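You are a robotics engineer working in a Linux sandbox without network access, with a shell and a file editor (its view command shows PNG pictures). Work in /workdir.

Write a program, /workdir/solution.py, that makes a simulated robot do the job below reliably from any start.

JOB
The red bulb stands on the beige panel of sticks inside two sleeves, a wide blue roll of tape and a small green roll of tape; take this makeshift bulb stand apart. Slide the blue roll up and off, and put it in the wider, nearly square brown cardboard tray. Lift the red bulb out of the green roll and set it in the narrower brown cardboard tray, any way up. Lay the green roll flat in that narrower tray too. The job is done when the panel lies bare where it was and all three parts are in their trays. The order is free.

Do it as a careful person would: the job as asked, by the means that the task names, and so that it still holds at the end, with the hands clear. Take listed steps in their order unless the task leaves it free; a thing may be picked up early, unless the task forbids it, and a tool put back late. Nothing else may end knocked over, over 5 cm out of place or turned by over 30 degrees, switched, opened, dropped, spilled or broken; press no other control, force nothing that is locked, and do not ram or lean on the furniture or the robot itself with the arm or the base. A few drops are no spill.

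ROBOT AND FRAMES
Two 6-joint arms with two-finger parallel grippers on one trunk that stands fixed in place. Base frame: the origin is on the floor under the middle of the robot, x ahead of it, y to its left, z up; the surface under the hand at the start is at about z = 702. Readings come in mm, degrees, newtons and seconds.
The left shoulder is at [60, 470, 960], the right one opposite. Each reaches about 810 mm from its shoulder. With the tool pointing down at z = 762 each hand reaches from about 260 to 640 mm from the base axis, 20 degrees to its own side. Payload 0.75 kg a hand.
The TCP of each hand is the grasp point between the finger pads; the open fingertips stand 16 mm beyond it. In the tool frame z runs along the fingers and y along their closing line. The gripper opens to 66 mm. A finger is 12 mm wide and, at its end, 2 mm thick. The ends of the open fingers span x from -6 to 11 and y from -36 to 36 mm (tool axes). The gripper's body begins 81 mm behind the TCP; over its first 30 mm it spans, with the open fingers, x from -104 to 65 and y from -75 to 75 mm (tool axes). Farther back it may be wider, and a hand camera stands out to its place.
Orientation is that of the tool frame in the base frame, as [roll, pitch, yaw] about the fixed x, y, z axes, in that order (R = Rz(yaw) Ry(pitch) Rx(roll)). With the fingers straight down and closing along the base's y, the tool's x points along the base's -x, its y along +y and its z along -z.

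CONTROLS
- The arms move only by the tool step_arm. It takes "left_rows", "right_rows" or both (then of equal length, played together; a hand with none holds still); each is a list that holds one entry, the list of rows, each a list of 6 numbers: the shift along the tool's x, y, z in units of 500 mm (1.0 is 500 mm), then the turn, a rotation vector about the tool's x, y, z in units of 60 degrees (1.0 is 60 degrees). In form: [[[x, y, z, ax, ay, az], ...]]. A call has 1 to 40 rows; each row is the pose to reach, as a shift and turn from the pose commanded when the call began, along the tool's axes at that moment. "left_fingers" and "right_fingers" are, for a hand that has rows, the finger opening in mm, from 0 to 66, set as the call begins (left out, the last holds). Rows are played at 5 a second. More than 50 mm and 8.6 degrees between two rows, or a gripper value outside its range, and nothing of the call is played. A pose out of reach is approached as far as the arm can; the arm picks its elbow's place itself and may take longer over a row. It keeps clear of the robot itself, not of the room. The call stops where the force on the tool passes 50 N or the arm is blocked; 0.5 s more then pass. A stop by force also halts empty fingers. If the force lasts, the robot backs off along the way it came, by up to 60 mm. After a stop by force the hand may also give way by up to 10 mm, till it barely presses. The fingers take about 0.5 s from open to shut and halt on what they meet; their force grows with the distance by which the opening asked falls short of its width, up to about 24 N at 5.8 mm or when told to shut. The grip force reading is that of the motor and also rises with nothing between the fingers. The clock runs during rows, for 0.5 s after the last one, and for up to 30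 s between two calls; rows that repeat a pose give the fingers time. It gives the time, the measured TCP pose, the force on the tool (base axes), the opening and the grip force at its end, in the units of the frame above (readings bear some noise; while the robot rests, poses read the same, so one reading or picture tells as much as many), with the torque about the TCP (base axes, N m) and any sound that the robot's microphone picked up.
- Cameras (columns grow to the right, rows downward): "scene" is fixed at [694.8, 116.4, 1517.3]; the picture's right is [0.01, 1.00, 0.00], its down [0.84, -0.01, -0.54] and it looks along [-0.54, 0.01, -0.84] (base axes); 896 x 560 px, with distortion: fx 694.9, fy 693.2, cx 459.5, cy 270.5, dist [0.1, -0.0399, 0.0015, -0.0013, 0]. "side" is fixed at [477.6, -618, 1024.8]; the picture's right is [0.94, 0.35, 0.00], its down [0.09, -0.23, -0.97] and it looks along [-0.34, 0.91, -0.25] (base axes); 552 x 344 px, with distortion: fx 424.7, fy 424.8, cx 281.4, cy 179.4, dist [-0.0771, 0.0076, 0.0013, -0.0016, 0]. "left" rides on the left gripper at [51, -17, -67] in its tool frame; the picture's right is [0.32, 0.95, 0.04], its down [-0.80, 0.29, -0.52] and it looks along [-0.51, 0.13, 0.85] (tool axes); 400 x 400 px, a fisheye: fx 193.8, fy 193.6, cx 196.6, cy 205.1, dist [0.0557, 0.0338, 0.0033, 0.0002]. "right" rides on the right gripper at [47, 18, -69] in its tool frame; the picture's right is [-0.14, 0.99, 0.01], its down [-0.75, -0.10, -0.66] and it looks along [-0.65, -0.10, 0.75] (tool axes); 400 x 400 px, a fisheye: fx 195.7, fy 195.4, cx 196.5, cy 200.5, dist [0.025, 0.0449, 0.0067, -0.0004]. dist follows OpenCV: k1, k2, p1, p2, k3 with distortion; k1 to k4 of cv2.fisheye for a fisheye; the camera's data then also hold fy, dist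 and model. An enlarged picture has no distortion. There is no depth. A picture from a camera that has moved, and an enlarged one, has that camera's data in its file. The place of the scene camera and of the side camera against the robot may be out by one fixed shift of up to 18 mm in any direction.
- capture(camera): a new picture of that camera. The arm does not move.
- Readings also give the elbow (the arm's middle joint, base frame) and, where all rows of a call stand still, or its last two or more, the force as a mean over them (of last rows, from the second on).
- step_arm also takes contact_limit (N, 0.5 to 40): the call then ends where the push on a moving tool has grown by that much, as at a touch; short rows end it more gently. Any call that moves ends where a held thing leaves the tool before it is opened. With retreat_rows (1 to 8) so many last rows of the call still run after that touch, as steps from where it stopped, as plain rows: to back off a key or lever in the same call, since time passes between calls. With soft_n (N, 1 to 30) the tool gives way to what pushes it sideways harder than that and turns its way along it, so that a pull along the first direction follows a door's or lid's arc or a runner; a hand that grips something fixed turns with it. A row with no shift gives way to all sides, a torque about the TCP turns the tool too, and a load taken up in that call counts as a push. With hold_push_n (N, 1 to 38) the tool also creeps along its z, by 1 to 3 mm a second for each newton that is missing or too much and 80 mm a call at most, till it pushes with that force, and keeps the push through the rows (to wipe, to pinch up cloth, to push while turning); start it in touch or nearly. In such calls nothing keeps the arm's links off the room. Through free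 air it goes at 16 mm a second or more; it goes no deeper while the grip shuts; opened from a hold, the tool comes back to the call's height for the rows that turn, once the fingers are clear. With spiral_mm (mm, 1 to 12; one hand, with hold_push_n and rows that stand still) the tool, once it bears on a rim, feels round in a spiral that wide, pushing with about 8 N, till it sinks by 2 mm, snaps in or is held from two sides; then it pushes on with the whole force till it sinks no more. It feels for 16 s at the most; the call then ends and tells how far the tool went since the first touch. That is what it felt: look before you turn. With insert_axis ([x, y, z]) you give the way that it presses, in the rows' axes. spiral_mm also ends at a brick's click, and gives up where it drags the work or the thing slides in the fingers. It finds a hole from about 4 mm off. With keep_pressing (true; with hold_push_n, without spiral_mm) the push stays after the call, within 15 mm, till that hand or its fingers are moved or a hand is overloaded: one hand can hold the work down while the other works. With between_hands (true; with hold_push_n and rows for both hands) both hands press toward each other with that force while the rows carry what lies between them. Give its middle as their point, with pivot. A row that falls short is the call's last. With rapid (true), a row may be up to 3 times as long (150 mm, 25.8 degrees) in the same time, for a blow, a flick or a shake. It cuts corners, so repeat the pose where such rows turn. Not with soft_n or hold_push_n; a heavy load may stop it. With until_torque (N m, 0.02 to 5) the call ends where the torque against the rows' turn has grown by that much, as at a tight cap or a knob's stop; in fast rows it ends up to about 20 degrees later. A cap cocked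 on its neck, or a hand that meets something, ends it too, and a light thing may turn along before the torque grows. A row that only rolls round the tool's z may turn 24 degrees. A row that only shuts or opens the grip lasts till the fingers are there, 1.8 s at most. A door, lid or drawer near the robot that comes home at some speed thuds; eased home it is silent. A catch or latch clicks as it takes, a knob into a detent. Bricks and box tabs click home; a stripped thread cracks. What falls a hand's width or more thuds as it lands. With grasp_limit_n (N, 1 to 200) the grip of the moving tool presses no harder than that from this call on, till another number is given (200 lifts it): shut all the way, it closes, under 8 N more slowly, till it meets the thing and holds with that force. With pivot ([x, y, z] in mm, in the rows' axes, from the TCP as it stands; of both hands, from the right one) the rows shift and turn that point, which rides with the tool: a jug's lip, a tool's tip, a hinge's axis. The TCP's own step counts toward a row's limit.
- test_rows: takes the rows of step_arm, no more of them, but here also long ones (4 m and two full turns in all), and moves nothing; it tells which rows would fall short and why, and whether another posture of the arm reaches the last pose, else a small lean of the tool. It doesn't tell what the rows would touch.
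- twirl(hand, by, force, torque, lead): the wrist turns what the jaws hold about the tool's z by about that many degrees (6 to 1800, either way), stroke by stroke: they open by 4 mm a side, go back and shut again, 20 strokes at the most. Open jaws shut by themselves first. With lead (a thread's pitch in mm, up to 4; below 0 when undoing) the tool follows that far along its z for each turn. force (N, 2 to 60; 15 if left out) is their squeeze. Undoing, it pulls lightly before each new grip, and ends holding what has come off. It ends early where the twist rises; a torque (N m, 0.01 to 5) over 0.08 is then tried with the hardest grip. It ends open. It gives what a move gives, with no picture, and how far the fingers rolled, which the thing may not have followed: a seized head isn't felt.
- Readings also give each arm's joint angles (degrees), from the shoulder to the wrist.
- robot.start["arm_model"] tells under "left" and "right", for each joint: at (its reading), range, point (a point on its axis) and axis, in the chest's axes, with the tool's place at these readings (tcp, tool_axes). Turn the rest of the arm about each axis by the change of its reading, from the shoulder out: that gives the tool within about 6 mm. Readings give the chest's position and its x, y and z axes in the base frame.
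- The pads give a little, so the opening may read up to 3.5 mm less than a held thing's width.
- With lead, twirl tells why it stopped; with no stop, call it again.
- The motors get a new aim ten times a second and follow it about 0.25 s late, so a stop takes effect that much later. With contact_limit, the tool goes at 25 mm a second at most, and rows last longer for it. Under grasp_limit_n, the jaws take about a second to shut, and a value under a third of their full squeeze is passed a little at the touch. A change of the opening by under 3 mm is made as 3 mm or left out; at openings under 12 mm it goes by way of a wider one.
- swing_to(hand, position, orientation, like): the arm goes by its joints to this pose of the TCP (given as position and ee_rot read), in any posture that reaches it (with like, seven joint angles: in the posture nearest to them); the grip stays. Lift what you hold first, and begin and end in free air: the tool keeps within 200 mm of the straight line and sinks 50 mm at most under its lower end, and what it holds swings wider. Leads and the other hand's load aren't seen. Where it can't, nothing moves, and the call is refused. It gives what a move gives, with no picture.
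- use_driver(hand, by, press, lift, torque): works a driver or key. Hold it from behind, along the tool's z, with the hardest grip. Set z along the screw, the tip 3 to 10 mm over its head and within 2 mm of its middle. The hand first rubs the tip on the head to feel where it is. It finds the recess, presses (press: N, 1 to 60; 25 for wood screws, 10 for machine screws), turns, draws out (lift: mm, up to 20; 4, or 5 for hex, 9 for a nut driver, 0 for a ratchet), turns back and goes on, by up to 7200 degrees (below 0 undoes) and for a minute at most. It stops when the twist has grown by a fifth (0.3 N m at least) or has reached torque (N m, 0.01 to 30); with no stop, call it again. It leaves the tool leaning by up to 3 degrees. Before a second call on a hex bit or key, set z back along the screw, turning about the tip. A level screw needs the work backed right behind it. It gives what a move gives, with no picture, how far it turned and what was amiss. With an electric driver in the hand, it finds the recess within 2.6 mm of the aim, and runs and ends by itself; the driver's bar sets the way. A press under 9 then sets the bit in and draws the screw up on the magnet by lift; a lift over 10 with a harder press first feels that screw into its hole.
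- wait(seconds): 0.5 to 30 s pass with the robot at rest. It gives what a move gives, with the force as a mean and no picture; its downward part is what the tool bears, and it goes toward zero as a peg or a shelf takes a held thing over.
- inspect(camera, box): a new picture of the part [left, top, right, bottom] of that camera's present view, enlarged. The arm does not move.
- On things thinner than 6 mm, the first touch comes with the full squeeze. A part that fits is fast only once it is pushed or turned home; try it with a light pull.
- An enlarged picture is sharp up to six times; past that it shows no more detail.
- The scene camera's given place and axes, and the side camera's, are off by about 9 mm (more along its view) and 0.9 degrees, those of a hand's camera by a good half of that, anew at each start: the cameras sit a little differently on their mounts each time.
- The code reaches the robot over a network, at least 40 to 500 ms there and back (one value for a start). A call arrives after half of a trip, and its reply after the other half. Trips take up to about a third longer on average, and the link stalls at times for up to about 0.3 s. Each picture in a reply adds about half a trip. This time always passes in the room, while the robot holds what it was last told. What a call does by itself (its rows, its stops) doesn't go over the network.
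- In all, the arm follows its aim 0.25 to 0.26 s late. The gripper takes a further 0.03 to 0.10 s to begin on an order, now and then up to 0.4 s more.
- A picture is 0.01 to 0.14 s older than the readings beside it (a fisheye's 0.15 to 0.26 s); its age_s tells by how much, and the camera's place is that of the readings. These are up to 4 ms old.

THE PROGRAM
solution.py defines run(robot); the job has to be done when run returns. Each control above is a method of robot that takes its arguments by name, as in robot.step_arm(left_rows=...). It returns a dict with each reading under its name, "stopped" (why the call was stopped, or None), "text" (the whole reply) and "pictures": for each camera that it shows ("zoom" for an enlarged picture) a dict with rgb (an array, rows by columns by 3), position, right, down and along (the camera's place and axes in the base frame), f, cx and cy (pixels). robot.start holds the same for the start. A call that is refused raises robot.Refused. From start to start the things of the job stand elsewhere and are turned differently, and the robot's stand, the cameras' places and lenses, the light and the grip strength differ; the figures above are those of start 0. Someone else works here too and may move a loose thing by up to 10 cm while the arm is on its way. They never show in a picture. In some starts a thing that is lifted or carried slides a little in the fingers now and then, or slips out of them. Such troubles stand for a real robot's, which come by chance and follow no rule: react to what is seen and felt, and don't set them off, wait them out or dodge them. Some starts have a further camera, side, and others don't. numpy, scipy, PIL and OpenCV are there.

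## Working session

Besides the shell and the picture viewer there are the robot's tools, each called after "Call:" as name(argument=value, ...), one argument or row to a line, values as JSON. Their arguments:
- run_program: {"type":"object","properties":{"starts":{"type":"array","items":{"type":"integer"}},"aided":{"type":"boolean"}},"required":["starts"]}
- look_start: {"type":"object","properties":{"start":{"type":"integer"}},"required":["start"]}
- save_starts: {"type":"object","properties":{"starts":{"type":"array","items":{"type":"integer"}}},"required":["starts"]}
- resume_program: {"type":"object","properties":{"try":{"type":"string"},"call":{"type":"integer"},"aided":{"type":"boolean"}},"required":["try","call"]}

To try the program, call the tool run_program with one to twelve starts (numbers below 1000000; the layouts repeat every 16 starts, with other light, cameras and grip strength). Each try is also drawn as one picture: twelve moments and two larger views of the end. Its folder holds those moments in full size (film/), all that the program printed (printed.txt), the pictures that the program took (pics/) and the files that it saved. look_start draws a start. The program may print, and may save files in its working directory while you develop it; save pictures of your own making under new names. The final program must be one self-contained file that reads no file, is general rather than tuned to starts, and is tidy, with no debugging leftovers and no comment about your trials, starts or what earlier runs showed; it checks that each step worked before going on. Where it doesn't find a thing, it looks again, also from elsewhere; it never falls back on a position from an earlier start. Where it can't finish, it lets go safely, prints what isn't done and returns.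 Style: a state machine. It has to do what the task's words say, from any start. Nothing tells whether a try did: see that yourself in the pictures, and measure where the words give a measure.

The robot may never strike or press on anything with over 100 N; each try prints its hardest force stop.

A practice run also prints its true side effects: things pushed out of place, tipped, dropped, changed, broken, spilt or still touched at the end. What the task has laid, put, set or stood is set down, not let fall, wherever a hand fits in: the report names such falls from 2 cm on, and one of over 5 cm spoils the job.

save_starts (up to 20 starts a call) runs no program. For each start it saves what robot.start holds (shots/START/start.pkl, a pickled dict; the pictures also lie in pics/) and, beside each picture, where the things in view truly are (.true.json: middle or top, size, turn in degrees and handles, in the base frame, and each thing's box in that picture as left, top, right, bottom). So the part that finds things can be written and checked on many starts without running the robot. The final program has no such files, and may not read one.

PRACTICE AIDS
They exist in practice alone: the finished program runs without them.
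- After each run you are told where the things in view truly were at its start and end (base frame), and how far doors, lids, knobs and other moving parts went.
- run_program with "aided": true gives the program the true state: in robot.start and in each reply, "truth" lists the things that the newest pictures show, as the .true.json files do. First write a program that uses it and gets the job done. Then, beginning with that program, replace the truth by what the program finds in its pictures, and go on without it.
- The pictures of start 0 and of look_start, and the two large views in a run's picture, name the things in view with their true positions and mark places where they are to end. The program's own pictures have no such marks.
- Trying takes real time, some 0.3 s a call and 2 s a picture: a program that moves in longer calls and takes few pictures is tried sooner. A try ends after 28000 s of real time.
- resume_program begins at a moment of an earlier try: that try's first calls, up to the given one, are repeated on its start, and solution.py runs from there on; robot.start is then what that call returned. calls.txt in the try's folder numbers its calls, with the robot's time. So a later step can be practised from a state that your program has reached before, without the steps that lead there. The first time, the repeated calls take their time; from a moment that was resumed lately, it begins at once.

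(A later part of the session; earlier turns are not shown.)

```bash
cd /workdir && cat src/p2_world.py
```

```text
# -------------------------------------------------------------------- things

class Belief:
    """Mean and covariance of all that is estimated."""

    def __init__(self):
        self.mean, self.cov = np.zeros(0), np.zeros((0, 0))

    def add(self, mean, sigma):
        first = len(self.mean)
        self.mean = np.r_[self.mean, mean]
        self.cov = block_diag(self.cov, np.diag(np.square(sigma)))
        return np.arange(first, len(self.mean))

    def reset(self, slots, mean, sigma):
        self.fade(slots, 0.0, sigma)
        self.mean[slots] = mean

    def fade(self, slots, keep, sigma):
        self.mean[slots] *= keep
        self.cov[slots] *= keep
        self.cov[:, slots] *= keep
        self.cov[slots, slots] += np.square(sigma)

    def update(self, slots, mean, cov):
        """Take over a new estimate of some slots; the others follow by their correlation."""
        old = self.cov[np.ix_(slots, slots)]
        gain = np.linalg.solve(old, self.cov[slots]).T
        self.mean = self.mean + gain @ (mean - self.mean[slots])
        self.cov = self.cov - gain @ (old - cov) @ gain.T
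        self.cov = (self.cov + self.cov.T) / 2


def fit_edges(misses, mean, cov, start, scale, rounds):
    """Robust Gauss-Newton fit of pixel misses under a prior: mean, covariance, surprise."""
    root = np.linalg.cholesky(cov)
    z = np.linalg.solve(root, start - mean)
    for _ in range(rounds):
        x = mean + root @ z
        r = misses(x)
        jacobian = np.array([misses(x + 1e-4 * column) - r for column in root.T]).T / 1e-4
        # Neighbouring edge points err alike, so an outline counts as 30 points of 0.5 px,
        # and most of a miss that they all share is put down to blur.
        weight = min(1.0, 30 / len(r)) / 0.5 ** 2 / (1 + (r / scale) ** 2)
        shared = weight / np.sqrt(weight.sum() + 1 / 0.25 ** 2)
        weighed = weight[:, None] * jacobian - np.outer(shared, shared @ jacobian)
        curvature = jacobian.T @ weighed + np.eye(len(z))
        z = z - np.linalg.solve(curvature, weighed.T @ r + z)
    return mean + root @ z, root @ np.linalg.solve(curvature, root.T), z @ z


class Thing:
    """Something on the table. Its values: the table's height, the scale of the workplace,
    its own size, x, y, height over the table (before scaling), two tilts and yaw."""
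    SIZE, PLACE = 2, slice(3, 9)
    YAWS = (0.0,)
    BEVEL = 0.014

    def __init__(self, name, colour, belief, shared, size, spread):
        self.name, self.colour, self.belief, self.known = name, colour, belief, False
        self.slots = np.r_[shared, belief.add([size, 500, 0, 0, 0, 0, 0], [spread * size] + [1] * 6)]

    @property
    def values(self):
        return self.belief.mean[self.slots]

    def frame(self, values=None):
        """Origin, axes and size."""
        table, scale, size, x, y, height, *tilts, yaw = self.values if values is None else values
        return np.array([x, y, table + scale * height]), turn([*tilts, 0]) @ turn(yaw * UP), scale * size

    @property
    def position(self):
        return self.frame()[0]

    @property
    def axis(self):
        return self.frame()[1][:, 2]

    @property
    def size(self):
        return self.values[1] * self.values[2]

    def put(self, position, axis, sigma):
        """Believe the thing to be at this place, its axis along `axis`."""
        table, scale = self.values[:2]
        place = [*position[:2], (position[2] - table) / scale, *tilts_towards(axis), 0]
        self.belief.reset(self.slots[self.PLACE], place, sigma)

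    def misses(self, values, origin, rays):
        """For each of the thing's outlines: the angles at which the rays pass outside of it."""
        centre, axes, size = self.frame(values)
        origin = (origin - centre) @ axes / size
        return np.array(self.outlines(origin, rays @ axes)) / norm(origin)

    def distance(self, points):
        centre, axes, size = self.frame()
        return size * self.solid((points - centre) @ axes / size)


class Roll(Thing):
    """A roll of tape. Origin in the middle of its underside; shape in outer radii."""
    LOOSE = (30, 30, 4, 5, 5, 0.01)

    def __init__(self, *args, height, hole, core):
        super().__init__(*args)
        self.height, self.hole, self.core = height, hole, core

    def outlines(self, origin, rays):
        top = cut(origin, rays, self.height)
        down = cut(origin, rays, self.BEVEL) - top
        depth = np.clip(-(top * down).sum(1) / ((down ** 2).sum(1) + 1e-9), 0, 1)
        return [norm(top + depth[:, None] * down) - 1, self.core - norm(top), norm(top) - 1]

    def footprint(self, xy):
        return np.maximum(norm(xy) - 1, self.core - norm(xy))

    def solid(self, p):
        r = norm(p[..., :2])
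        return prism_distance(np.maximum(r - 1, self.hole - r), p[..., 2] - self.height)

    @property
    def wall(self):
        return (1 - self.hole) * self.size

    def balls(self, axis):
        """Places (from the origin) and radii of balls that stand for the thing in checks for room."""
        first = unit(np.cross(axis, [0.0, 1.0, 0.0]))
        rim = level(np.arange(0, 360, 15.0))[:, :2] @ [first, np.cross(axis, first)]
        return self.size * np.vstack([rim, self.hole * rim[::3]]), np.zeros(32)


class Bulb(Thing):
    """Origin in the middle of the globe, the axis from the cap to the globe; shape in globe radii."""
    LOOSE = (30, 30, 15, 0.01, 0.01, 0.01)
    BALLS = np.array([[0.0, 1.0], [0.75, 0.72], [1.25, 0.56], [1.8, 0.56]])   # along the neck, radius
    height = 0.0

    def outlines(self, origin, rays):
        return [norm(np.cross(rays, origin)) - 1]

    def footprint(self, xy):
        return norm(xy) - 1

    def solid(self, p):
        return np.min([norm(p + along * UP) - radius for along, radius in self.BALLS], 0)

    def balls(self, axis):
        return -self.size * self.BALLS[:, :1] * axis, self.size * self.BALLS[:, 1]


class Tray(Thing):
    """Origin in the middle of its underside; shape in half lengths."""
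    LOOSE = (30, 30, 0.7, 0.5, 0.5, 20)
    YAWS = np.arange(0, 180, 6.0)
    WALL = 0.036

    def __init__(self, *args, width, height, floor):
        super().__init__(*args)
        self.half, self.height, self.floor = np.array([1.0, width]), height, floor

    def outlines(self, origin, rays):
        top, foot = cut(origin, rays, self.height), cut(origin, rays, self.BEVEL)
        return [self.footprint(top + np.linspace(0, 1, 13)[:, None, None] * (foot - top)).min(0)]

    def footprint(self, xy):
        return (np.abs(xy) - self.half).max(-1)

    def solid(self, p):
        wall = np.abs(self.footprint(p[..., :2]) + self.WALL / 2) - self.WALL / 2
        return prism_distance(wall, p[..., 2] - self.height)

    def room(self, points):
        """How far points lie within the walls, seen from above."""
        centre, axes, size = self.frame()
        return -size * (self.footprint(((points - centre) @ axes)[..., :2] / size) + self.WALL)


class FixedCamera:
    def __init__(self, name, belief):
        self.name, self.slots = name, belief.add(np.zeros(6), [10] * 3 + [0.7] * 3)

    def begin_view(self):
        pass

    def eye(self, view):
        """The camera's true place and axes as a function of its errors."""
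        return lambda errors: (view.position + errors[:3], turn(errors[3:]) @ view.axes)


class World:
    """The things of the job, and how pictures correct what is believed about them."""

    def __init__(self):
        self.belief = belief = Belief()
        self.shared = shared = belief.add([750.0, 1.0], [80.0, 0.07])
        self.bulb = Bulb("red bulb", "red", belief, shared, 21.9, 0.015)
        self.blue = Roll("blue roll", "blue", belief, shared, 55.0, 0.015, height=0.44, hole=0.67, core=0.74)
        self.green = Roll("green roll", "green", belief, shared, 30.0, 0.05, height=0.615, hole=0.53, core=0.66)
        self.wide = Tray("wide tray", "brown", belief, shared, 83.7, 0.015, width=0.793, height=0.16, floor=0.03)
        self.narrow = Tray("narrow tray", "brown", belief, shared, 81.2, 0.015, width=0.578, height=0.263, floor=0.045)
        self.parts = [self.bulb, self.blue, self.green]
        self.trays = [self.wide, self.narrow]
        self.things = [self.blue, self.bulb, self.green] + self.trays
        self.cells = grid(np.arange(150, 750, 5), np.arange(-400, 400, 5), [0]).reshape(120, 160, 3)
        self.bare = np.zeros(self.cells.shape[:2], int)

    @property
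    def table(self):
        return self.belief.mean[self.shared[0]]

    def find_stand(self, views):
        """Triangulate the red spot that two or more views show on blue."""
        spots = [(i, v.position, v.axes @ ray, sine) for i, v in enumerate(views)
                 for ray, sine in v.red_spots_on_blue()]
        if len(spots) < 2:
            return False
        owners, origins, rays, sines = map(np.array, zip(*spots))

        def misses(point):
            to = point - origins
            return np.c_[(to - rays * norm(to)[:, None]) / 15, np.log(norm(to) * sines / self.bulb.size) / 0.12]

        best, support = None, 1
        for start in origins + rays * (self.bulb.size / sines)[:, None]:
            point = least_squares(lambda p: misses(p).ravel(), start, loss="cauchy", f_scale=2).x
            count = len(set(owners[norm(misses(point)) < 3.5]))
            if count > support and (WORK_ZONE[0] < point).all() and (point < WORK_ZONE[1]).all():
                best, support = point, count
        if best is None:
            return False
        self.belief.reset(self.shared, [best[2] - 51.4, 1.0], [30.0, 0.07])
        for part, height, spread in ((self.bulb, 51.4, 1.5), (self.blue, 3.9, 0.5), (self.green, 3.9, 0.5)):
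            self.belief.reset(part.slots[part.PLACE], [*best[:2], height, 0, 0, 0], [25, 25, spread, 0.3, 0.3, 0.01])
            part.known = True
        return True

    def search(self, thing, view, origin, axes, reach):
        """The thing's values at the place where its footprint best matches its colour."""
        centre, _, size = thing.frame()
        cell = max(1.5, size / 22)
        rim, span = int((1.3 * size + 14) / cell), int(reach / cell)

        def square(n):
            return grid(*[cell * np.arange(-n, n + 1)] * 2).reshape(2 * n + 1, 2 * n + 1, 2)

        points = centre + np.insert(square(rim + span), 2, thing.height * size, axis=-1)
        evidence = sample(view.evidence(thing.colour), view.pixels((points - origin) @ axes))
        shifts, best = square(span), (0.45, None)
        penalty = 0.25 * np.minimum(1, norm(shifts) / 25)
        for tray in self.trays:
            if thing in self.trays and tray is not thing and tray.known:
                penalty = penalty + 2.0 * (tray.room(points[rim:-rim, rim:-rim]) > -20)
        for yaw in thing.YAWS:
            off = size * thing.footprint(square(rim) @ turn((thing.values[-1] + yaw) * UP)[:2, :2] / size)
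            inside, around = off < 0, (off > 3) & (off < 14)
            template = (inside / inside.sum() - around / around.sum()).astype(np.float32)
            score = cv2.matchTemplate(evidence, template, cv2.TM_CCORR) - penalty - 0.05 * (yaw != 0)
            if score.max() > best[0]:
                best = score.max(), np.r_[0, 0, 0, shifts.reshape(-1, 2)[score.argmax()], 0, 0, 0, yaw]
        return None if best[1] is None else thing.values + best[1]

    def trace(self, thing, view, origin, axes, values):
        """Fit the thing alone to the outline of its colour, beginning at `values`. Gives the new
        values, the share of the way round that was seen, and the misses of the edge points."""
        rays, beside = view.outline(thing.colour)
        sigma = np.r_[0.01, 1e-4, 0.01, np.maximum(np.minimum(thing.LOOSE, 10), [10, 10, 10, 0, 0, 0])]
        cov = self.belief.cov[np.ix_(thing.slots, thing.slots)] + np.diag(sigma ** 2)
        start = values
        for gate in (8.0, 4.0, 2.0, 1.2):
            miss = thing.misses(values, origin, rays @ axes.T)
            per_pixel = thing.misses(values, origin, beside @ axes.T) - miss
            pixel = norm(thing.frame(values)[0] - origin) / view.focal[0]
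            pixels_off = np.where(per_pixel > 0.4 / view.focal[0], np.abs(miss) / np.maximum(per_pixel, 1e-9), np.inf)
            limit = max(gate / pixel, 1.2 + gate / 4)
            near = np.flatnonzero(pixels_off.min(0) < limit)
            if len(near) < 10:
                return values, 0.0, None
            curve = pixels_off.argmin(0)[near]

            def misses(v, o=origin, a=axes):
                return thing.misses(v, o, rays[near] @ a.T)[curve, np.arange(len(near))] / per_pixel[curve, near]

            values = fit_edges(misses, start, cov, values, limit / 2.5, 2)[0]
        centre, _, size = thing.frame(values)
        around = heading_of(cut(origin, rays[near] @ axes.T, centre[2] + thing.height * size) - centre[:2])
        return values, len(np.unique(around // 15)) / 24, misses

    def observe(self, thing, camera, view):
        """Look for a thing in a view and learn from it. Gives the share of it that was seen."""
        belief, eye, count = self.belief, camera.eye(view), len(thing.slots)
        origin, axes = eye(belief.mean[camera.slots])
        values = self.search(thing, view, origin, axes, 140 if thing.known else 480)
        if values is None:
            return 0.0
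        values, share, misses = self.trace(thing, view, origin, axes, values)
        if share < 0.3:
            return 0.0
        slots, place = np.r_[thing.slots, camera.slots], thing.slots[thing.PLACE]

        def fit():
            return fit_edges(lambda x: misses(x[:count], *eye(x[count:])), belief.mean[slots],
                             belief.cov[np.ix_(slots, slots)], np.r_[values, belief.mean[camera.slots]], 1.0, 4)

        if thing.known:
            belief.fade(place[:2], 1.0, 0.3)
            mean, cov, surprise = fit()
            if surprise < 25:
                belief.update(slots, mean, cov)
                return share
        if share < 0.55:
            return 0.0
        # The thing is new, or it has been moved: forget its place, if that explains the view.
        before = belief.mean.copy(), belief.cov.copy()
        belief.reset(place, np.r_[values[3:5], thing.values[5:8], values[8]], thing.LOOSE)
        mean, cov, surprise = fit()
        if surprise > 30:
            belief.mean, belief.cov = before
            return 0.0
        belief.update(slots, mean, cov)
        thing.known = True
        return share

    def learn(self, camera, view, held=None):
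        camera.begin_view()
        seen = {thing: self.observe(thing, camera, view) for thing in self.things if thing is not held}
        origin, axes = camera.eye(view)(self.belief.mean[camera.slots])
        if seen.get(self.bulb, 0) > 0.55 and norm(self.bulb.position - origin) < 300:
            self.orient_bulb(view, origin, axes)
        if sum(share > 0 for share in seen.values()) >= 2:
            self.map_table(view, origin, axes)
        return seen

    def map_table(self, view, origin, axes):
        """Count the cells that show the plain white surface on which the things stand."""
        cells = self.cells + self.table * UP
        pixels = view.pixels((cells - origin) @ axes)
        grey = sample(view.grey, pixels).astype(np.float32)
        uneven = cv2.morphologyEx(grey, cv2.MORPH_GRADIENT, np.ones((3, 3)))
        plain = (sample(view.masks["white"].astype(np.float32), pixels) > 0.5) & (uneven < 0.07)
        count, labels = cv2.connectedComponents(cv2.morphologyEx(plain.astype(np.uint8), cv2.MORPH_OPEN, np.ones((3, 3))))
        near = norm(cells - self.blue.position) < 110
        if count > 1:
            self.bare += labels == 1 + np.bincount(labels[near], minlength=count)[1:].argmax()

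    def bare_spots(self, radius):
        """Places where a thing of this radius can be set on the table."""
        room = 5 * cv2.distanceTransform(np.pad(self.bare >= 2, 1).astype(np.uint8), cv2.DIST_L2, 5)[1:-1, 1:-1]
        return self.cells[::3, ::3][room[::3, ::3] > radius] + self.table * UP

    def observe_held(self, part, arm, view):
        """Correct the believed pose of a part in the hand. Gives the share of it that was seen."""
        origin, axes = arm.eye(view)(self.belief.mean[arm.slots])
        tries = [self.trace(part, view, origin, axes, part.values + np.r_[0, 0, 0, 0, 0, -sunk, 0, 0, 0])
                 for sunk in (0, 8)]
        values, share, _ = max(tries, key=lambda found: found[1])
        if share >= 0.4:
            self.belief.mean[part.slots[part.PLACE]] = values[part.PLACE]
            if part is self.bulb:
                self.orient_bulb(view, origin, axes)
        return share

    def orient_bulb(self, view, origin, axes):
        """Find the bulb's axis from where its pale neck covers the red globe."""
        bulb = self.bulb
        centre, radius = bulb.position, bulb.size
        across = np.linalg.svd([centre - origin])[2][1:]
        disc = grid(*[np.linspace(-0.95, 0.95, 25)] * 2)
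        rays = unit(centre + radius * disc[norm(disc) < 0.94] @ across - origin)
        pixels = view.pixels(rays @ axes)
        red = sample(view.masks["red"].astype(np.float32), pixels) > 0.5
        pale = ~red & (sample(view.grey, pixels) > 0.3)

        def depth(middles, size):
            along = (middles - origin) @ rays.T
            chord = size ** 2 - norm(middles - origin)[..., None] ** 2 + along ** 2
            return np.where(chord > 0, along - np.sqrt(np.abs(chord)), np.inf)

        ways = grid(np.arange(0, 360, 6), np.arange(-30, 91, 6))
        ways = np.vstack([bulb.axis, attitude(*ways.T)[..., 0]])
        neck = np.min([depth(centre - radius * along * ways, radius * size) for along, size in bulb.BALLS[1:]], 0)
        covered = neck < depth(centre, radius)
        wrong = (covered & red).sum(1) + (~covered & pale).sum(1) + 0.3 * (~covered & ~red).sum(1)
        axis = ways[(wrong + 12 * norm(ways - bulb.axis)).argmin()]
        self.belief.mean[bulb.slots[6:8]] = tilts_towards(axis)
```

```bash
cd /workdir && cat src/p3_arm.py src/p4_plan.py
```

```text
# ---------------------------------------------------------------------- arms

class Pose(namedtuple("Pose", "position heading lean")):
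    """A true pose of the tool, or an array of such."""

    @property
    def axes(self):
        return attitude(self.heading, self.lean)

    def moved(self, shift):
        return self._replace(position=self.position + shift)


class Setback(Exception):
    """A step did not work."""


class Arm:
    """One arm with its camera: kinematics, the errors of its readings, and moves that
    make up for the friction in its joints."""
    # Joint offsets, base shift, the camera's shift and turn, and an error that passes with the posture.
    ERRORS = np.r_[1.0, 0.7, 0.7, 2.2, 2.2, 2.2, [4.0] * 3, [0.5] * 3, [0.4] * 3, [0.8] * 3, [0.4] * 3]
    PASSING = slice(15, 21)

    def __init__(self, robot, name, belief):
        self.robot, self.name, self.belief = robot, name, belief
        self.slots = belief.add(np.zeros(len(self.ERRORS)), self.ERRORS)
        model = robot.start["arm_model"][name]
        shoulder, elbow, wrist = np.array(model["point"])[[1, 3, 5]]
        self.shoulder = shoulder + robot.start["chest position"]
        self.upper, self.fore, self.hand = norm(np.array([elbow - shoulder, wrist - elbow, model["tcp"] - wrist]))
        outward = (elbow - shoulder) @ level(heading_of(wrist - shoulder))
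        self.crank = np.degrees(np.arctan2(outward, elbow[2] - shoulder[2])) - model["at"][1]
        self.limits = np.delete(model["range"], 2, 0).T
        # A joint's aim has to lead it by `leads` (downwards, upwards) before it moves.
        self.leads = np.array([[-0.15, -1.3, -0.45, -0.1, -0.25, -0.2], [0.15, 0.7, 0.55, 0.1, 0.25, 0.2]])
        self.lead = np.zeros(6)
        self.read(robot.start)
        position, axes = self.forward(self.joints)
        view = View(robot.start["pictures"][name])
        self.mount = (view.position - position) @ axes, axes.T @ view.axes
        self.lens = None

    def read(self, reply):
        axes = Rotation.from_euler("xyz", reply[self.name + "_ee_rot"], degrees=True).as_matrix()
        self.joints = self.inverse(np.array(reply[self.name + "_position"]), axes)
        self.gap = reply[self.name + "_finger_gap"]

    def forward(self, joints):
        swing, shoulder, elbow = joints[..., 0], joints[..., 1:2], joints[..., 2:3]
        forearm = Rotation.from_euler("ZY", np.concatenate([joints[..., :1], shoulder + elbow], -1), degrees=True)
        axes = (forearm * Rotation.from_euler("ZYZ", joints[..., 3:], degrees=True)).as_matrix()
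        slope = np.radians(shoulder + self.crank)
        upper = self.upper * (np.sin(slope) * level(swing) + np.cos(slope) * UP)
        return self.shoulder + upper + self.fore * forearm.apply(UP) + self.hand * axes[..., 2], axes

    def inverse(self, position, axes):
        """Joint angles of a read pose; out of reach the arm is stretched out."""
        wrist = position - self.hand * axes[..., 2] - self.shoulder
        span, upper, fore = norm(wrist), self.upper, self.fore
        bend = np.arccos(np.clip((span ** 2 - upper ** 2 - fore ** 2) / (2 * upper * fore), -1, 1))
        slope = np.arccos(wrist[..., 2] / span) - np.arctan2(fore * np.sin(bend), upper + fore * np.cos(bend))
        swing, slope, bend = heading_of(wrist), np.degrees(slope), np.degrees(bend)
        forearm = Rotation.from_euler("ZY", np.stack([swing, slope + bend], -1), degrees=True)
        m = forearm.inv().as_matrix() @ axes
        rest = np.degrees([np.arctan2(m[..., 1, 2], m[..., 0, 2]), np.arccos(np.clip(m[..., 2, 2], -1, 1)),
                           np.arctan2(m[..., 2, 1], -m[..., 2, 0])])
        return np.stack([swing, slope - self.crank, bend + self.crank, *rest], -1)

    def true_frame(self, joints=None, errors=None):
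        """Where the tool truly is at these joint readings."""
        errors = self.belief.mean[self.slots] if errors is None else errors
        position, axes = self.forward((self.joints if joints is None else joints) + errors[:6])
        return position + errors[6:9] + errors[15:18], turn(errors[18:21]) @ axes

    def joints_for(self, pose):
        errors = self.belief.mean[self.slots]
        return self.inverse(pose.position - errors[6:9] - errors[15:18], turn(-errors[18:21]) @ pose.axes) - errors[:6]

    def spare(self, joints):
        """Degrees left before a joint's end, a stretched elbow or a straight wrist."""
        low, high = self.limits + [[1.5], [-1.5]]
        low[[2, 4]] = self.crank + 10, 8
        return np.minimum(joints - low, high - joints).min(-1)

    @property
    def pose(self):
        position, axes = self.true_frame()
        return Pose(position, heading_of(axes[:, 1]) + 90, np.degrees(np.arctan2(axes[2, 0], -axes[2, 2])))

    def begin_view(self):
        self.belief.fade(self.slots[self.PASSING], 0.6, 0.8 * self.ERRORS[self.PASSING])

    def eye(self, view):
        """The camera's true place and axes as a function of the arm's errors."""
        read_axes = view.axes @ self.mount[1].T
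        joints = self.inverse(view.position - read_axes @ self.mount[0], read_axes)

        def eye(errors):
            position, axes = self.true_frame(joints, errors)
            twist = turn(errors[12:15])
            return position + axes @ (TIP + twist @ (self.lens - TIP) + errors[9:12]), axes @ twist @ self.mount[1]
        return eye

    def path(self, start, goal, step):
        """Joint angles of a way on which the wrist goes straight and the tool's height and lean
        change evenly; None if there is none."""
        first, last = (p.position - self.hand * p.axes[:, 2] * [1, 1, 0] for p in (start, goal))
        short, lean = wrap(goal.heading - start.heading), goal.lean - start.lean
        for swing in (short, short - 360 * np.sign(short)):
            count = int(max(norm(goal.position - start.position) / step, np.hypot(swing, lean) / min(7, step / 3))) + 1
            t = np.linspace(0, 1, count + 1)
            poses = Pose(first + t[:, None] * (last - first), start.heading + t * swing, start.lean + t * lean)
            joints = self.joints_for(poses.moved(self.hand * poses.axes[..., 2] * [1, 1, 0]))
            spare = self.spare(joints)
            if spare.min() > min(0, spare[0]) - 0.7 and np.abs(np.diff(joints, axis=0)).max() < 30:
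                return joints[1:]
        return None

    def play(self, path, **options):
        """Go through these joint angles; raises Setback if the arm is stopped."""
        aims, previous, lead = [self.joints + self.lead], self.joints, self.lead
        for joints in path:
            lead = np.clip(lead + 6 * (joints - previous), np.minimum(self.leads[0], lead), np.maximum(self.leads[1], lead))
            if len(aims) == 1:
                aims.append(previous + 0.2 * self.lead + 0.8 * lead)
            aims.append(np.clip(joints + lead, *(self.limits + [[0.3], [-0.3]])))
            moved, previous = joints - previous, joints
        aims = self.thicken(np.array(aims + aims[-1:]))
        for first in range(0, len(aims) - 1, 40):
            positions, axes = self.forward(aims[first:first + 41])
            turns = Rotation.from_matrix(axes[0].T @ axes[1:]).as_rotvec(degrees=True)
            rows = np.c_[(positions[1:] - positions[0]) @ axes[0] / 500, turns / 60]
            reply = self.robot.step_arm(**{self.name + "_rows": [rows.tolist()]}, **options)
            self.read(reply)
            if reply["stopped"]:
                self.lead = np.zeros(6)
                raise Setback(reply["stopped"])
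        self.lead = np.clip(aims[-1] - self.joints, *(self.leads + [[-0.5], [0.5]]))
        for leads, sign in zip(self.leads, (-1, 1)):
            dragged = (sign * moved > 0.1) & (sign * (lead - leads) >= 0)
            leads[dragged] += 0.7 * (self.lead - leads)[dragged]
        self.leads.sort(0)

    def thicken(self, aims):
        """Put further aims between those that lie too far apart for one row."""
        positions, axes = self.forward(aims)
        turns = np.degrees(Rotation.from_matrix(axes[:-1].transpose(0, 2, 1) @ axes[1:]).magnitude())
        counts = np.maximum(norm(np.diff(positions, axis=0)) / 47, turns / 8.2).astype(int) + 1
        return np.vstack([aims[:1]] + [np.linspace(a, b, n + 1)[1:] for a, b, n in zip(aims, aims[1:], counts)])

    def go(self, goal, step=30.0):
        path = self.path(self.pose, goal, step)
        if path is None:
            raise Setback("the %s arm finds no way" % self.name)
        self.play(path)

    def settle(self, goal, within, step=8.0):
        """Go to a pose and correct until the tool is near enough. Gives the error that is left."""
        for _ in range(4):
            self.go(goal, step)
            if norm(self.pose.position - goal.position) < within:
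                break
        return self.pose.position - goal.position

    def set_fingers(self, gap, force=200.0):
        """Open or shut the fingers, the arm at rest."""
        self.read(self.robot.step_arm(**{self.name + "_rows": [[[0.0] * 6] * 6], self.name + "_fingers": float(gap)},
                                      grasp_limit_n=force))


# ------------------------------------------------------------------ planning

# How a part sits in the tool frame: its origin, its axis, and the point that is to meet the floor.
Grip = namedtuple("Grip", "part origin axis foot")
# How a part is to be taken; `side` is the side of the tool's y on which a roll's middle lies.
Route = namedtuple("Route", "cost arm heading lean side")
# Places to set a part down (on the floor there), each with a cost of its own.
Spots = namedtuple("Spots", "points costs")

BODY = np.vstack([grid((-24, 28), (-76, -38, 0, 38, 76), (-73, -100)), grid((-106, -65), (-24, 24), (-95, -125))])
RELAY_COST = 3.5
LYING = 77.0                              # the bulb's axis from the upright when it lies


def finger_points(gap):
    corners = np.vstack([finger_corners(gap, side, (0, 3, 6, 9, 12, 15, 19, 24, 30, 40, 52, 66)) for side in (-1, 1)])
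    return np.vstack([corners, corners.reshape(-1, 2, 2, 3).mean(1).reshape(-1, 3)])


def in_room(position, axes, points):
    """Points of the tool frame in the base frame, for one pose or many."""
    return position[..., None, :] + points @ np.swapaxes(axes, -1, -2)


def shortfall(room, wanted, least):
    """A cost that is 0 with the room wanted, 2 at the least room, and endless below it."""
    return np.where(room < least, np.inf, 2 * (np.maximum(wanted - room, 0) / (wanted - least)) ** 2)


class Planner:
    """Chooses arms, grips, places and ways, by reach and by the room around the hand."""

    def __init__(self, world, arms):
        self.world, self.arms = world, arms

    def other(self, arm):
        return self.arms[arm is self.arms[0]]

    def tray_for(self, part):
        return self.world.wide if part is self.world.blue else self.world.narrow

    def width(self, part):
        return 2 * part.size if part is self.world.bulb else part.wall

    def opening(self, part):
        """The opening with which the fingers go down around a part."""
        return OPEN if part is self.world.bulb else part.wall + 10

    def room(self, points, without=()):
        return np.min([t.distance(points) for t in self.world.things if t.known and t not in without]
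                      + [np.full(points.shape[:-1], 99.0)], 0)

    def body_room(self, arm, position, axes, without=()):
        """Room around the gripper's body and cameras, also towards the table and the robot's beam."""
        lens = arm.mount[0] if arm.lens is None else arm.lens
        points = in_room(position, axes, np.vstack([BODY, lens + grid((-6, 14), (-10, 10), (-3, -20))]))
        beam = prism_distance(points[..., 0] - arm.shoulder[0] - 115, points[..., 2] - arm.shoulder[2] + 120)
        return np.minimum(self.room(points, without), np.minimum(beam, points[..., 2] - self.world.table - 5)).min(-1)

    def posture_cost(self, arm, poses):
        spare = np.min([arm.spare(arm.joints_for(poses.moved(lift * UP))) for lift in (-4, 60)], 0)
        return 0.6 * shortfall(spare, 16, 1.5)

    def lean_cost(self, part, lean):
        easy = {self.world.bulb: 60, self.world.blue: 26, self.world.green: 21}[part]
        return np.abs(lean / easy) ** 3 + np.maximum(-lean - 5, 0) / 50

    def reach_cost(self, arm, part, points):
        """Roughly what it costs an arm to work at these places."""
        leans = np.arange(0, 41, 5.0)
        positions = np.repeat(points + 25 * UP, len(leans), 0)
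        poses = Pose(positions, heading_of(arm.shoulder - positions), -np.tile(leans, len(points)))
        return (self.posture_cost(arm, poses).reshape(-1, len(leans)) + self.lean_cost(part, leans)).min(1)

    def grasp_pose(self, part, heading, lean, side, depth=None, inward=0.0):
        """The tool's pose(s) for a grasp: the bulb by its globe, a roll by its wall, the fingers
        reaching `depth` below its top and standing `inward` of the wall's middle."""
        axes = attitude(heading, lean)
        if part is self.world.bulb:
            return Pose(part.position - axes @ (TIP - [0.7, 0, 10]), heading, lean)
        depth = self.full_depth(part) if depth is None else depth
        to_wall = -side * axes[..., 1] * (part.size - part.wall / 2 - np.asarray(inward))[..., None]
        wall_top = part.position + part.height * part.size * part.axis + to_wall - (to_wall @ part.axis)[..., None] * UP
        pad = axes @ (TIP - [0.4, 0, 5])
        lowest = (finger_corners(0, 1, [0]) @ attitude(0, lean)[2]).min()
        return Pose(wall_top - pad * [1, 1, 0] - (np.asarray(depth) + lowest)[..., None] * UP, heading, lean)

    @staticmethod
    def full_depth(roll):
        return 0.76 * roll.height * roll.size

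    def exact_grasp(self, part, route):
        """The grasp that goes deepest while the fingers keep clear of everything."""
        if part is self.world.bulb:
            return self.grasp_pose(part, *route[2:])
        depths, inwards = grid(np.linspace(10, self.full_depth(part), 9), np.arange(-4, 4.1, 0.25)).T
        poses = self.grasp_pose(part, *route[2:], depths, inwards)
        room = self.room(in_room(poses.position, poses.axes, finger_points(self.opening(part)))).min(-1)
        best = (depths + 5 * np.minimum(room, 1.2) + np.minimum(room, 4) - 0.1 * np.abs(inwards)).argmax()
        return poses._replace(position=poses.position[best])

    def nested(self):
        return norm((self.world.green.position - self.world.blue.position)[:2]) < 25

    def slot(self, heading, side):
        """The gap between the rolls where the blue one is to be gripped, and the gap wanted there."""
        blue, green = self.world.blue, self.world.green
        half = blue.hole * blue.size - green.size
        return half + side * level(heading - 90.0) @ (green.position - blue.position), min(2 * half - 1.5, 11.0)

    def grip(self, part, position, axes):
        """How the part, where it is believed to be, sits in a tool with this pose."""
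        origin, axis = (part.position - position) @ axes, part.axis @ axes
        if part is self.world.bulb:
            return Grip(part, origin, axis, origin)
        to_wall = TIP - origin - axis * (axis @ (TIP - origin))
        return Grip(part, origin, axis, origin + (part.size - part.wall / 2) * unit(to_wall))

    def tray_spots(self, part):
        world, tray = self.world, self.tray_for(part)
        centre, axes, size = tray.frame()
        free = np.maximum(size * (tray.half - tray.WALL) - part.size - 4, 0)

        def spots(along, across):
            return centre + grid(free[0] * np.array(along), free[1] * np.array(across), [size * tray.floor]) @ axes.T

        points = spots(np.linspace(-1, 1, 7 if part is world.blue else 15), np.linspace(-1, 1, 3 if part is world.blue else 5))
        costs = np.zeros(len(points))
        if part is world.bulb and tray.room(world.green.position) < 0:
            bringer = min(self.arms, key=lambda arm: norm(arm.shoulder - world.green.position))
            ends = np.minimum(self.reach_cost(bringer, world.green, spots((-0.85, 0.85), [0])), RELAY_COST)
            costs = np.where((points - centre) @ axes[:, 0] > 0, ends[0], ends[1]) - ends.min()
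        return Spots(points, costs)

    def relay_spots(self, arm, part):
        """Places from which the other arm can take the part on to its tray."""
        taker, tray = self.other(arm), self.tray_for(part)
        points = self.world.bare_spots(55 if part is self.world.bulb else part.size + 3)
        costs = np.full(len(points), RELAY_COST)
        if part is self.world.blue:
            # The wide roll also rests safely with one side on the low rim of its tray.
            rim = tray.position + grid(*[np.arange(-60, 61, 10)] * 2, [tray.height * tray.size + 1])
            rim = rim[tray.room(rim) > 0.45 * part.size]
            points, costs = np.vstack([points, rim]), np.r_[costs, np.full(len(rim), RELAY_COST + 3)]
        if len(points):
            onward = self.reach_cost(taker, part, self.tray_spots(part).points).min()
            costs = costs + np.maximum(self.reach_cost(taker, part, points), onward)
            best = np.argsort(costs + self.reach_cost(arm, part, points))[:30]
            points, costs = points[best], costs[best]
        return Spots(points, costs)

    def placing(self, arm, grip, spots, now, swings=np.arange(-180, 180, 12.0)):
        """The best way to set a held part down on one of the spots: cost and pose."""
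        world, part = self.world, grip.part
        leans = np.arange(-45, 46, 1.0)
        tilts = np.degrees(np.arccos(np.clip((attitude(0, leans) @ grip.axis)[:, 2], -1, 1)))
        if part is world.bulb:
            lean_costs = ((tilts - LYING) / 16) ** 2 + self.lean_cost(part, leans)
            usable = np.flatnonzero((lean_costs < lean_costs.min() + 6) & (leans % 5 == 0))
        else:
            lean_costs, usable = np.zeros(len(leans)), [tilts.argmin()]
        spot, lean, swing = grid(np.flatnonzero(np.isfinite(spots.costs)), usable, swings).T
        if not len(spot):
            return np.inf, None
        spot, lean = spot.astype(int), lean.astype(int)
        axes = attitude(now + swing, leans[lean])
        held = axes @ grip.origin * [1, 1, 0] + (axes @ grip.foot - part.size * (part is world.bulb)) * UP
        poses = Pose(spots.points[spot] - held, now + swing, leans[lean])
        cost = spots.costs[spot] + lean_costs[lean] + np.abs(swing) / 500 + self.posture_cost(arm, poses)

        places, radii = part.balls(grip.axis)
        ok = np.flatnonzero(np.isfinite(cost))
        balls = in_room(poses.position[ok], axes[ok], grip.origin + places)
        balls[..., 2] = spots.points[spot[ok], 2:] + 2
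        room = (self.room(balls, [part]) - radii).min(-1)
        on_rim = spots.points[spot[ok], 2] > world.table + 9
        cost[ok] += np.where(on_rim, 0, shortfall(room, 9, 2))
        if part is world.bulb:
            centre, tray_axes, size = world.narrow.frame()
            along = (balls - centre) @ tray_axes[:, 0]
            left_free = size + (along * np.sign(along[:, :1]) - radii).min(-1)
            cost[ok] += np.where(world.narrow.room(balls[:, 0]) > 0, shortfall(left_free - 2 * world.green.size, 45, 14), 0)
        if part is world.green:
            cost[ok] += shortfall(norm((balls - world.bulb.position)[..., :2]).min(-1) - world.bulb.size, 10, 1)

        ok = np.argsort(cost)[:min(400, np.isfinite(cost).sum())]
        if not len(ok):
            return np.inf, None
        fingers = in_room(poses.position[ok], axes[ok], finger_points(self.width(part) + 8))
        total = (cost[ok] + shortfall(self.room(fingers, [part]).min(-1), 8, 1)
                 + shortfall(self.body_room(arm, poses.position[ok], axes[ok], [part]), 20, 6))
        return total.min(), Pose(*(field[ok[total.argmin()]] for field in poses))

    def grasps(self, arm, part):
        """For each lean and side, the best heading from which the arm can take the part."""
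        world = self.world
        lying = part is world.bulb and part.axis[2] < 0.8
        in_blue = [world.green] if part is world.blue and self.nested() else []
        for lean, side in grid(np.arange(-35, 46, 5), (1,) if part is world.bulb and not lying else (-1, 1)):
            swings = np.arange(-30, 31, 6.0) if lying else np.arange(-180, 180, 6.0)
            headings = swings + (heading_of(part.axis) + 90 - 90 * side if lying else 0)
            poses = self.grasp_pose(part, headings, lean, side)
            cost = self.posture_cost(arm, poses) + self.lean_cost(part, lean) + lying * (swings / 25) ** 2
            if np.isinf(cost.min()):
                continue
            fingers = in_room(poses.position, poses.axes, finger_points(self.opening(part)))
            cost += shortfall(self.room(fingers, [part] + in_blue).min(-1), 8, -1)
            cost += shortfall(self.body_room(arm, poses.position, poses.axes), 20, 6)
            if in_blue:
                gap, wanted = self.slot(headings, side)
                cost += 0.4 * (gap < wanted) - 0.01 * gap
            if np.isfinite(cost.min()):
                yield Route(cost.min(), arm, headings[cost.argmin()], lean, side)

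    def route(self, part):
        """The cheapest grasp with which the part can be taken to its tray, or on towards it."""
        best, home = None, self.tray_spots(part)
        for relay in (False, True):
            for arm in self.arms:
                if relay and best and best.cost < RELAY_COST:
                    break
                spots = self.relay_spots(arm, part) if relay else home
                for route in sorted(self.grasps(arm, part), key=lambda r: r.cost):
                    if best and route.cost + relay * RELAY_COST >= best.cost:
                        break
                    pose = self.grasp_pose(part, *route[2:])
                    cost = route.cost + self.placing(arm, self.grip(part, pose.position, pose.axes), spots, route.heading)[0]
                    if cost < (best.cost if best else np.inf):
                        best = route._replace(cost=cost)
        return best

    def way(self, arm, goal, grip=None):
        """Joint angles of the lowest free way to a pose: up, across and down."""
        start, without = arm.pose, [grip.part] if grip else []
        for height in min(start.position[2], goal.position[2]) + np.arange(0, 200, 8):
            high = [p.moved(max(0, height - p.position[2]) * UP) for p in (start, goal)]
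            across = arm.path(*high, 18 if grip else 30)
            if across is None:
                ends = [arm.joints_for(p) for p in high]
                across = np.linspace(*ends, int(np.abs(ends[1] - ends[0]).max() / 4) + 2)
            positions, axes = arm.true_frame(across)
            points = finger_points(arm.gap)
            radii = np.zeros(len(points))
            if grip:
                places, sizes = grip.part.balls(grip.axis)
                points, radii = np.vstack([points, grip.origin + places]), np.r_[radii, sizes]
            points = in_room(positions, axes, points)
            room = np.minimum(self.room(points, without), points[..., 2] - self.world.table - 4) - radii
            if min(room.min(), self.body_room(arm, positions, axes, without).min()) < 13:
                continue
            legs = [arm.path(start, high[0], 15), across, arm.path(high[1], goal, 15)]
            if all(leg is not None for leg in legs):
                return np.vstack(legs)
        raise Setback("the %s arm finds no free way" % arm.name)
```

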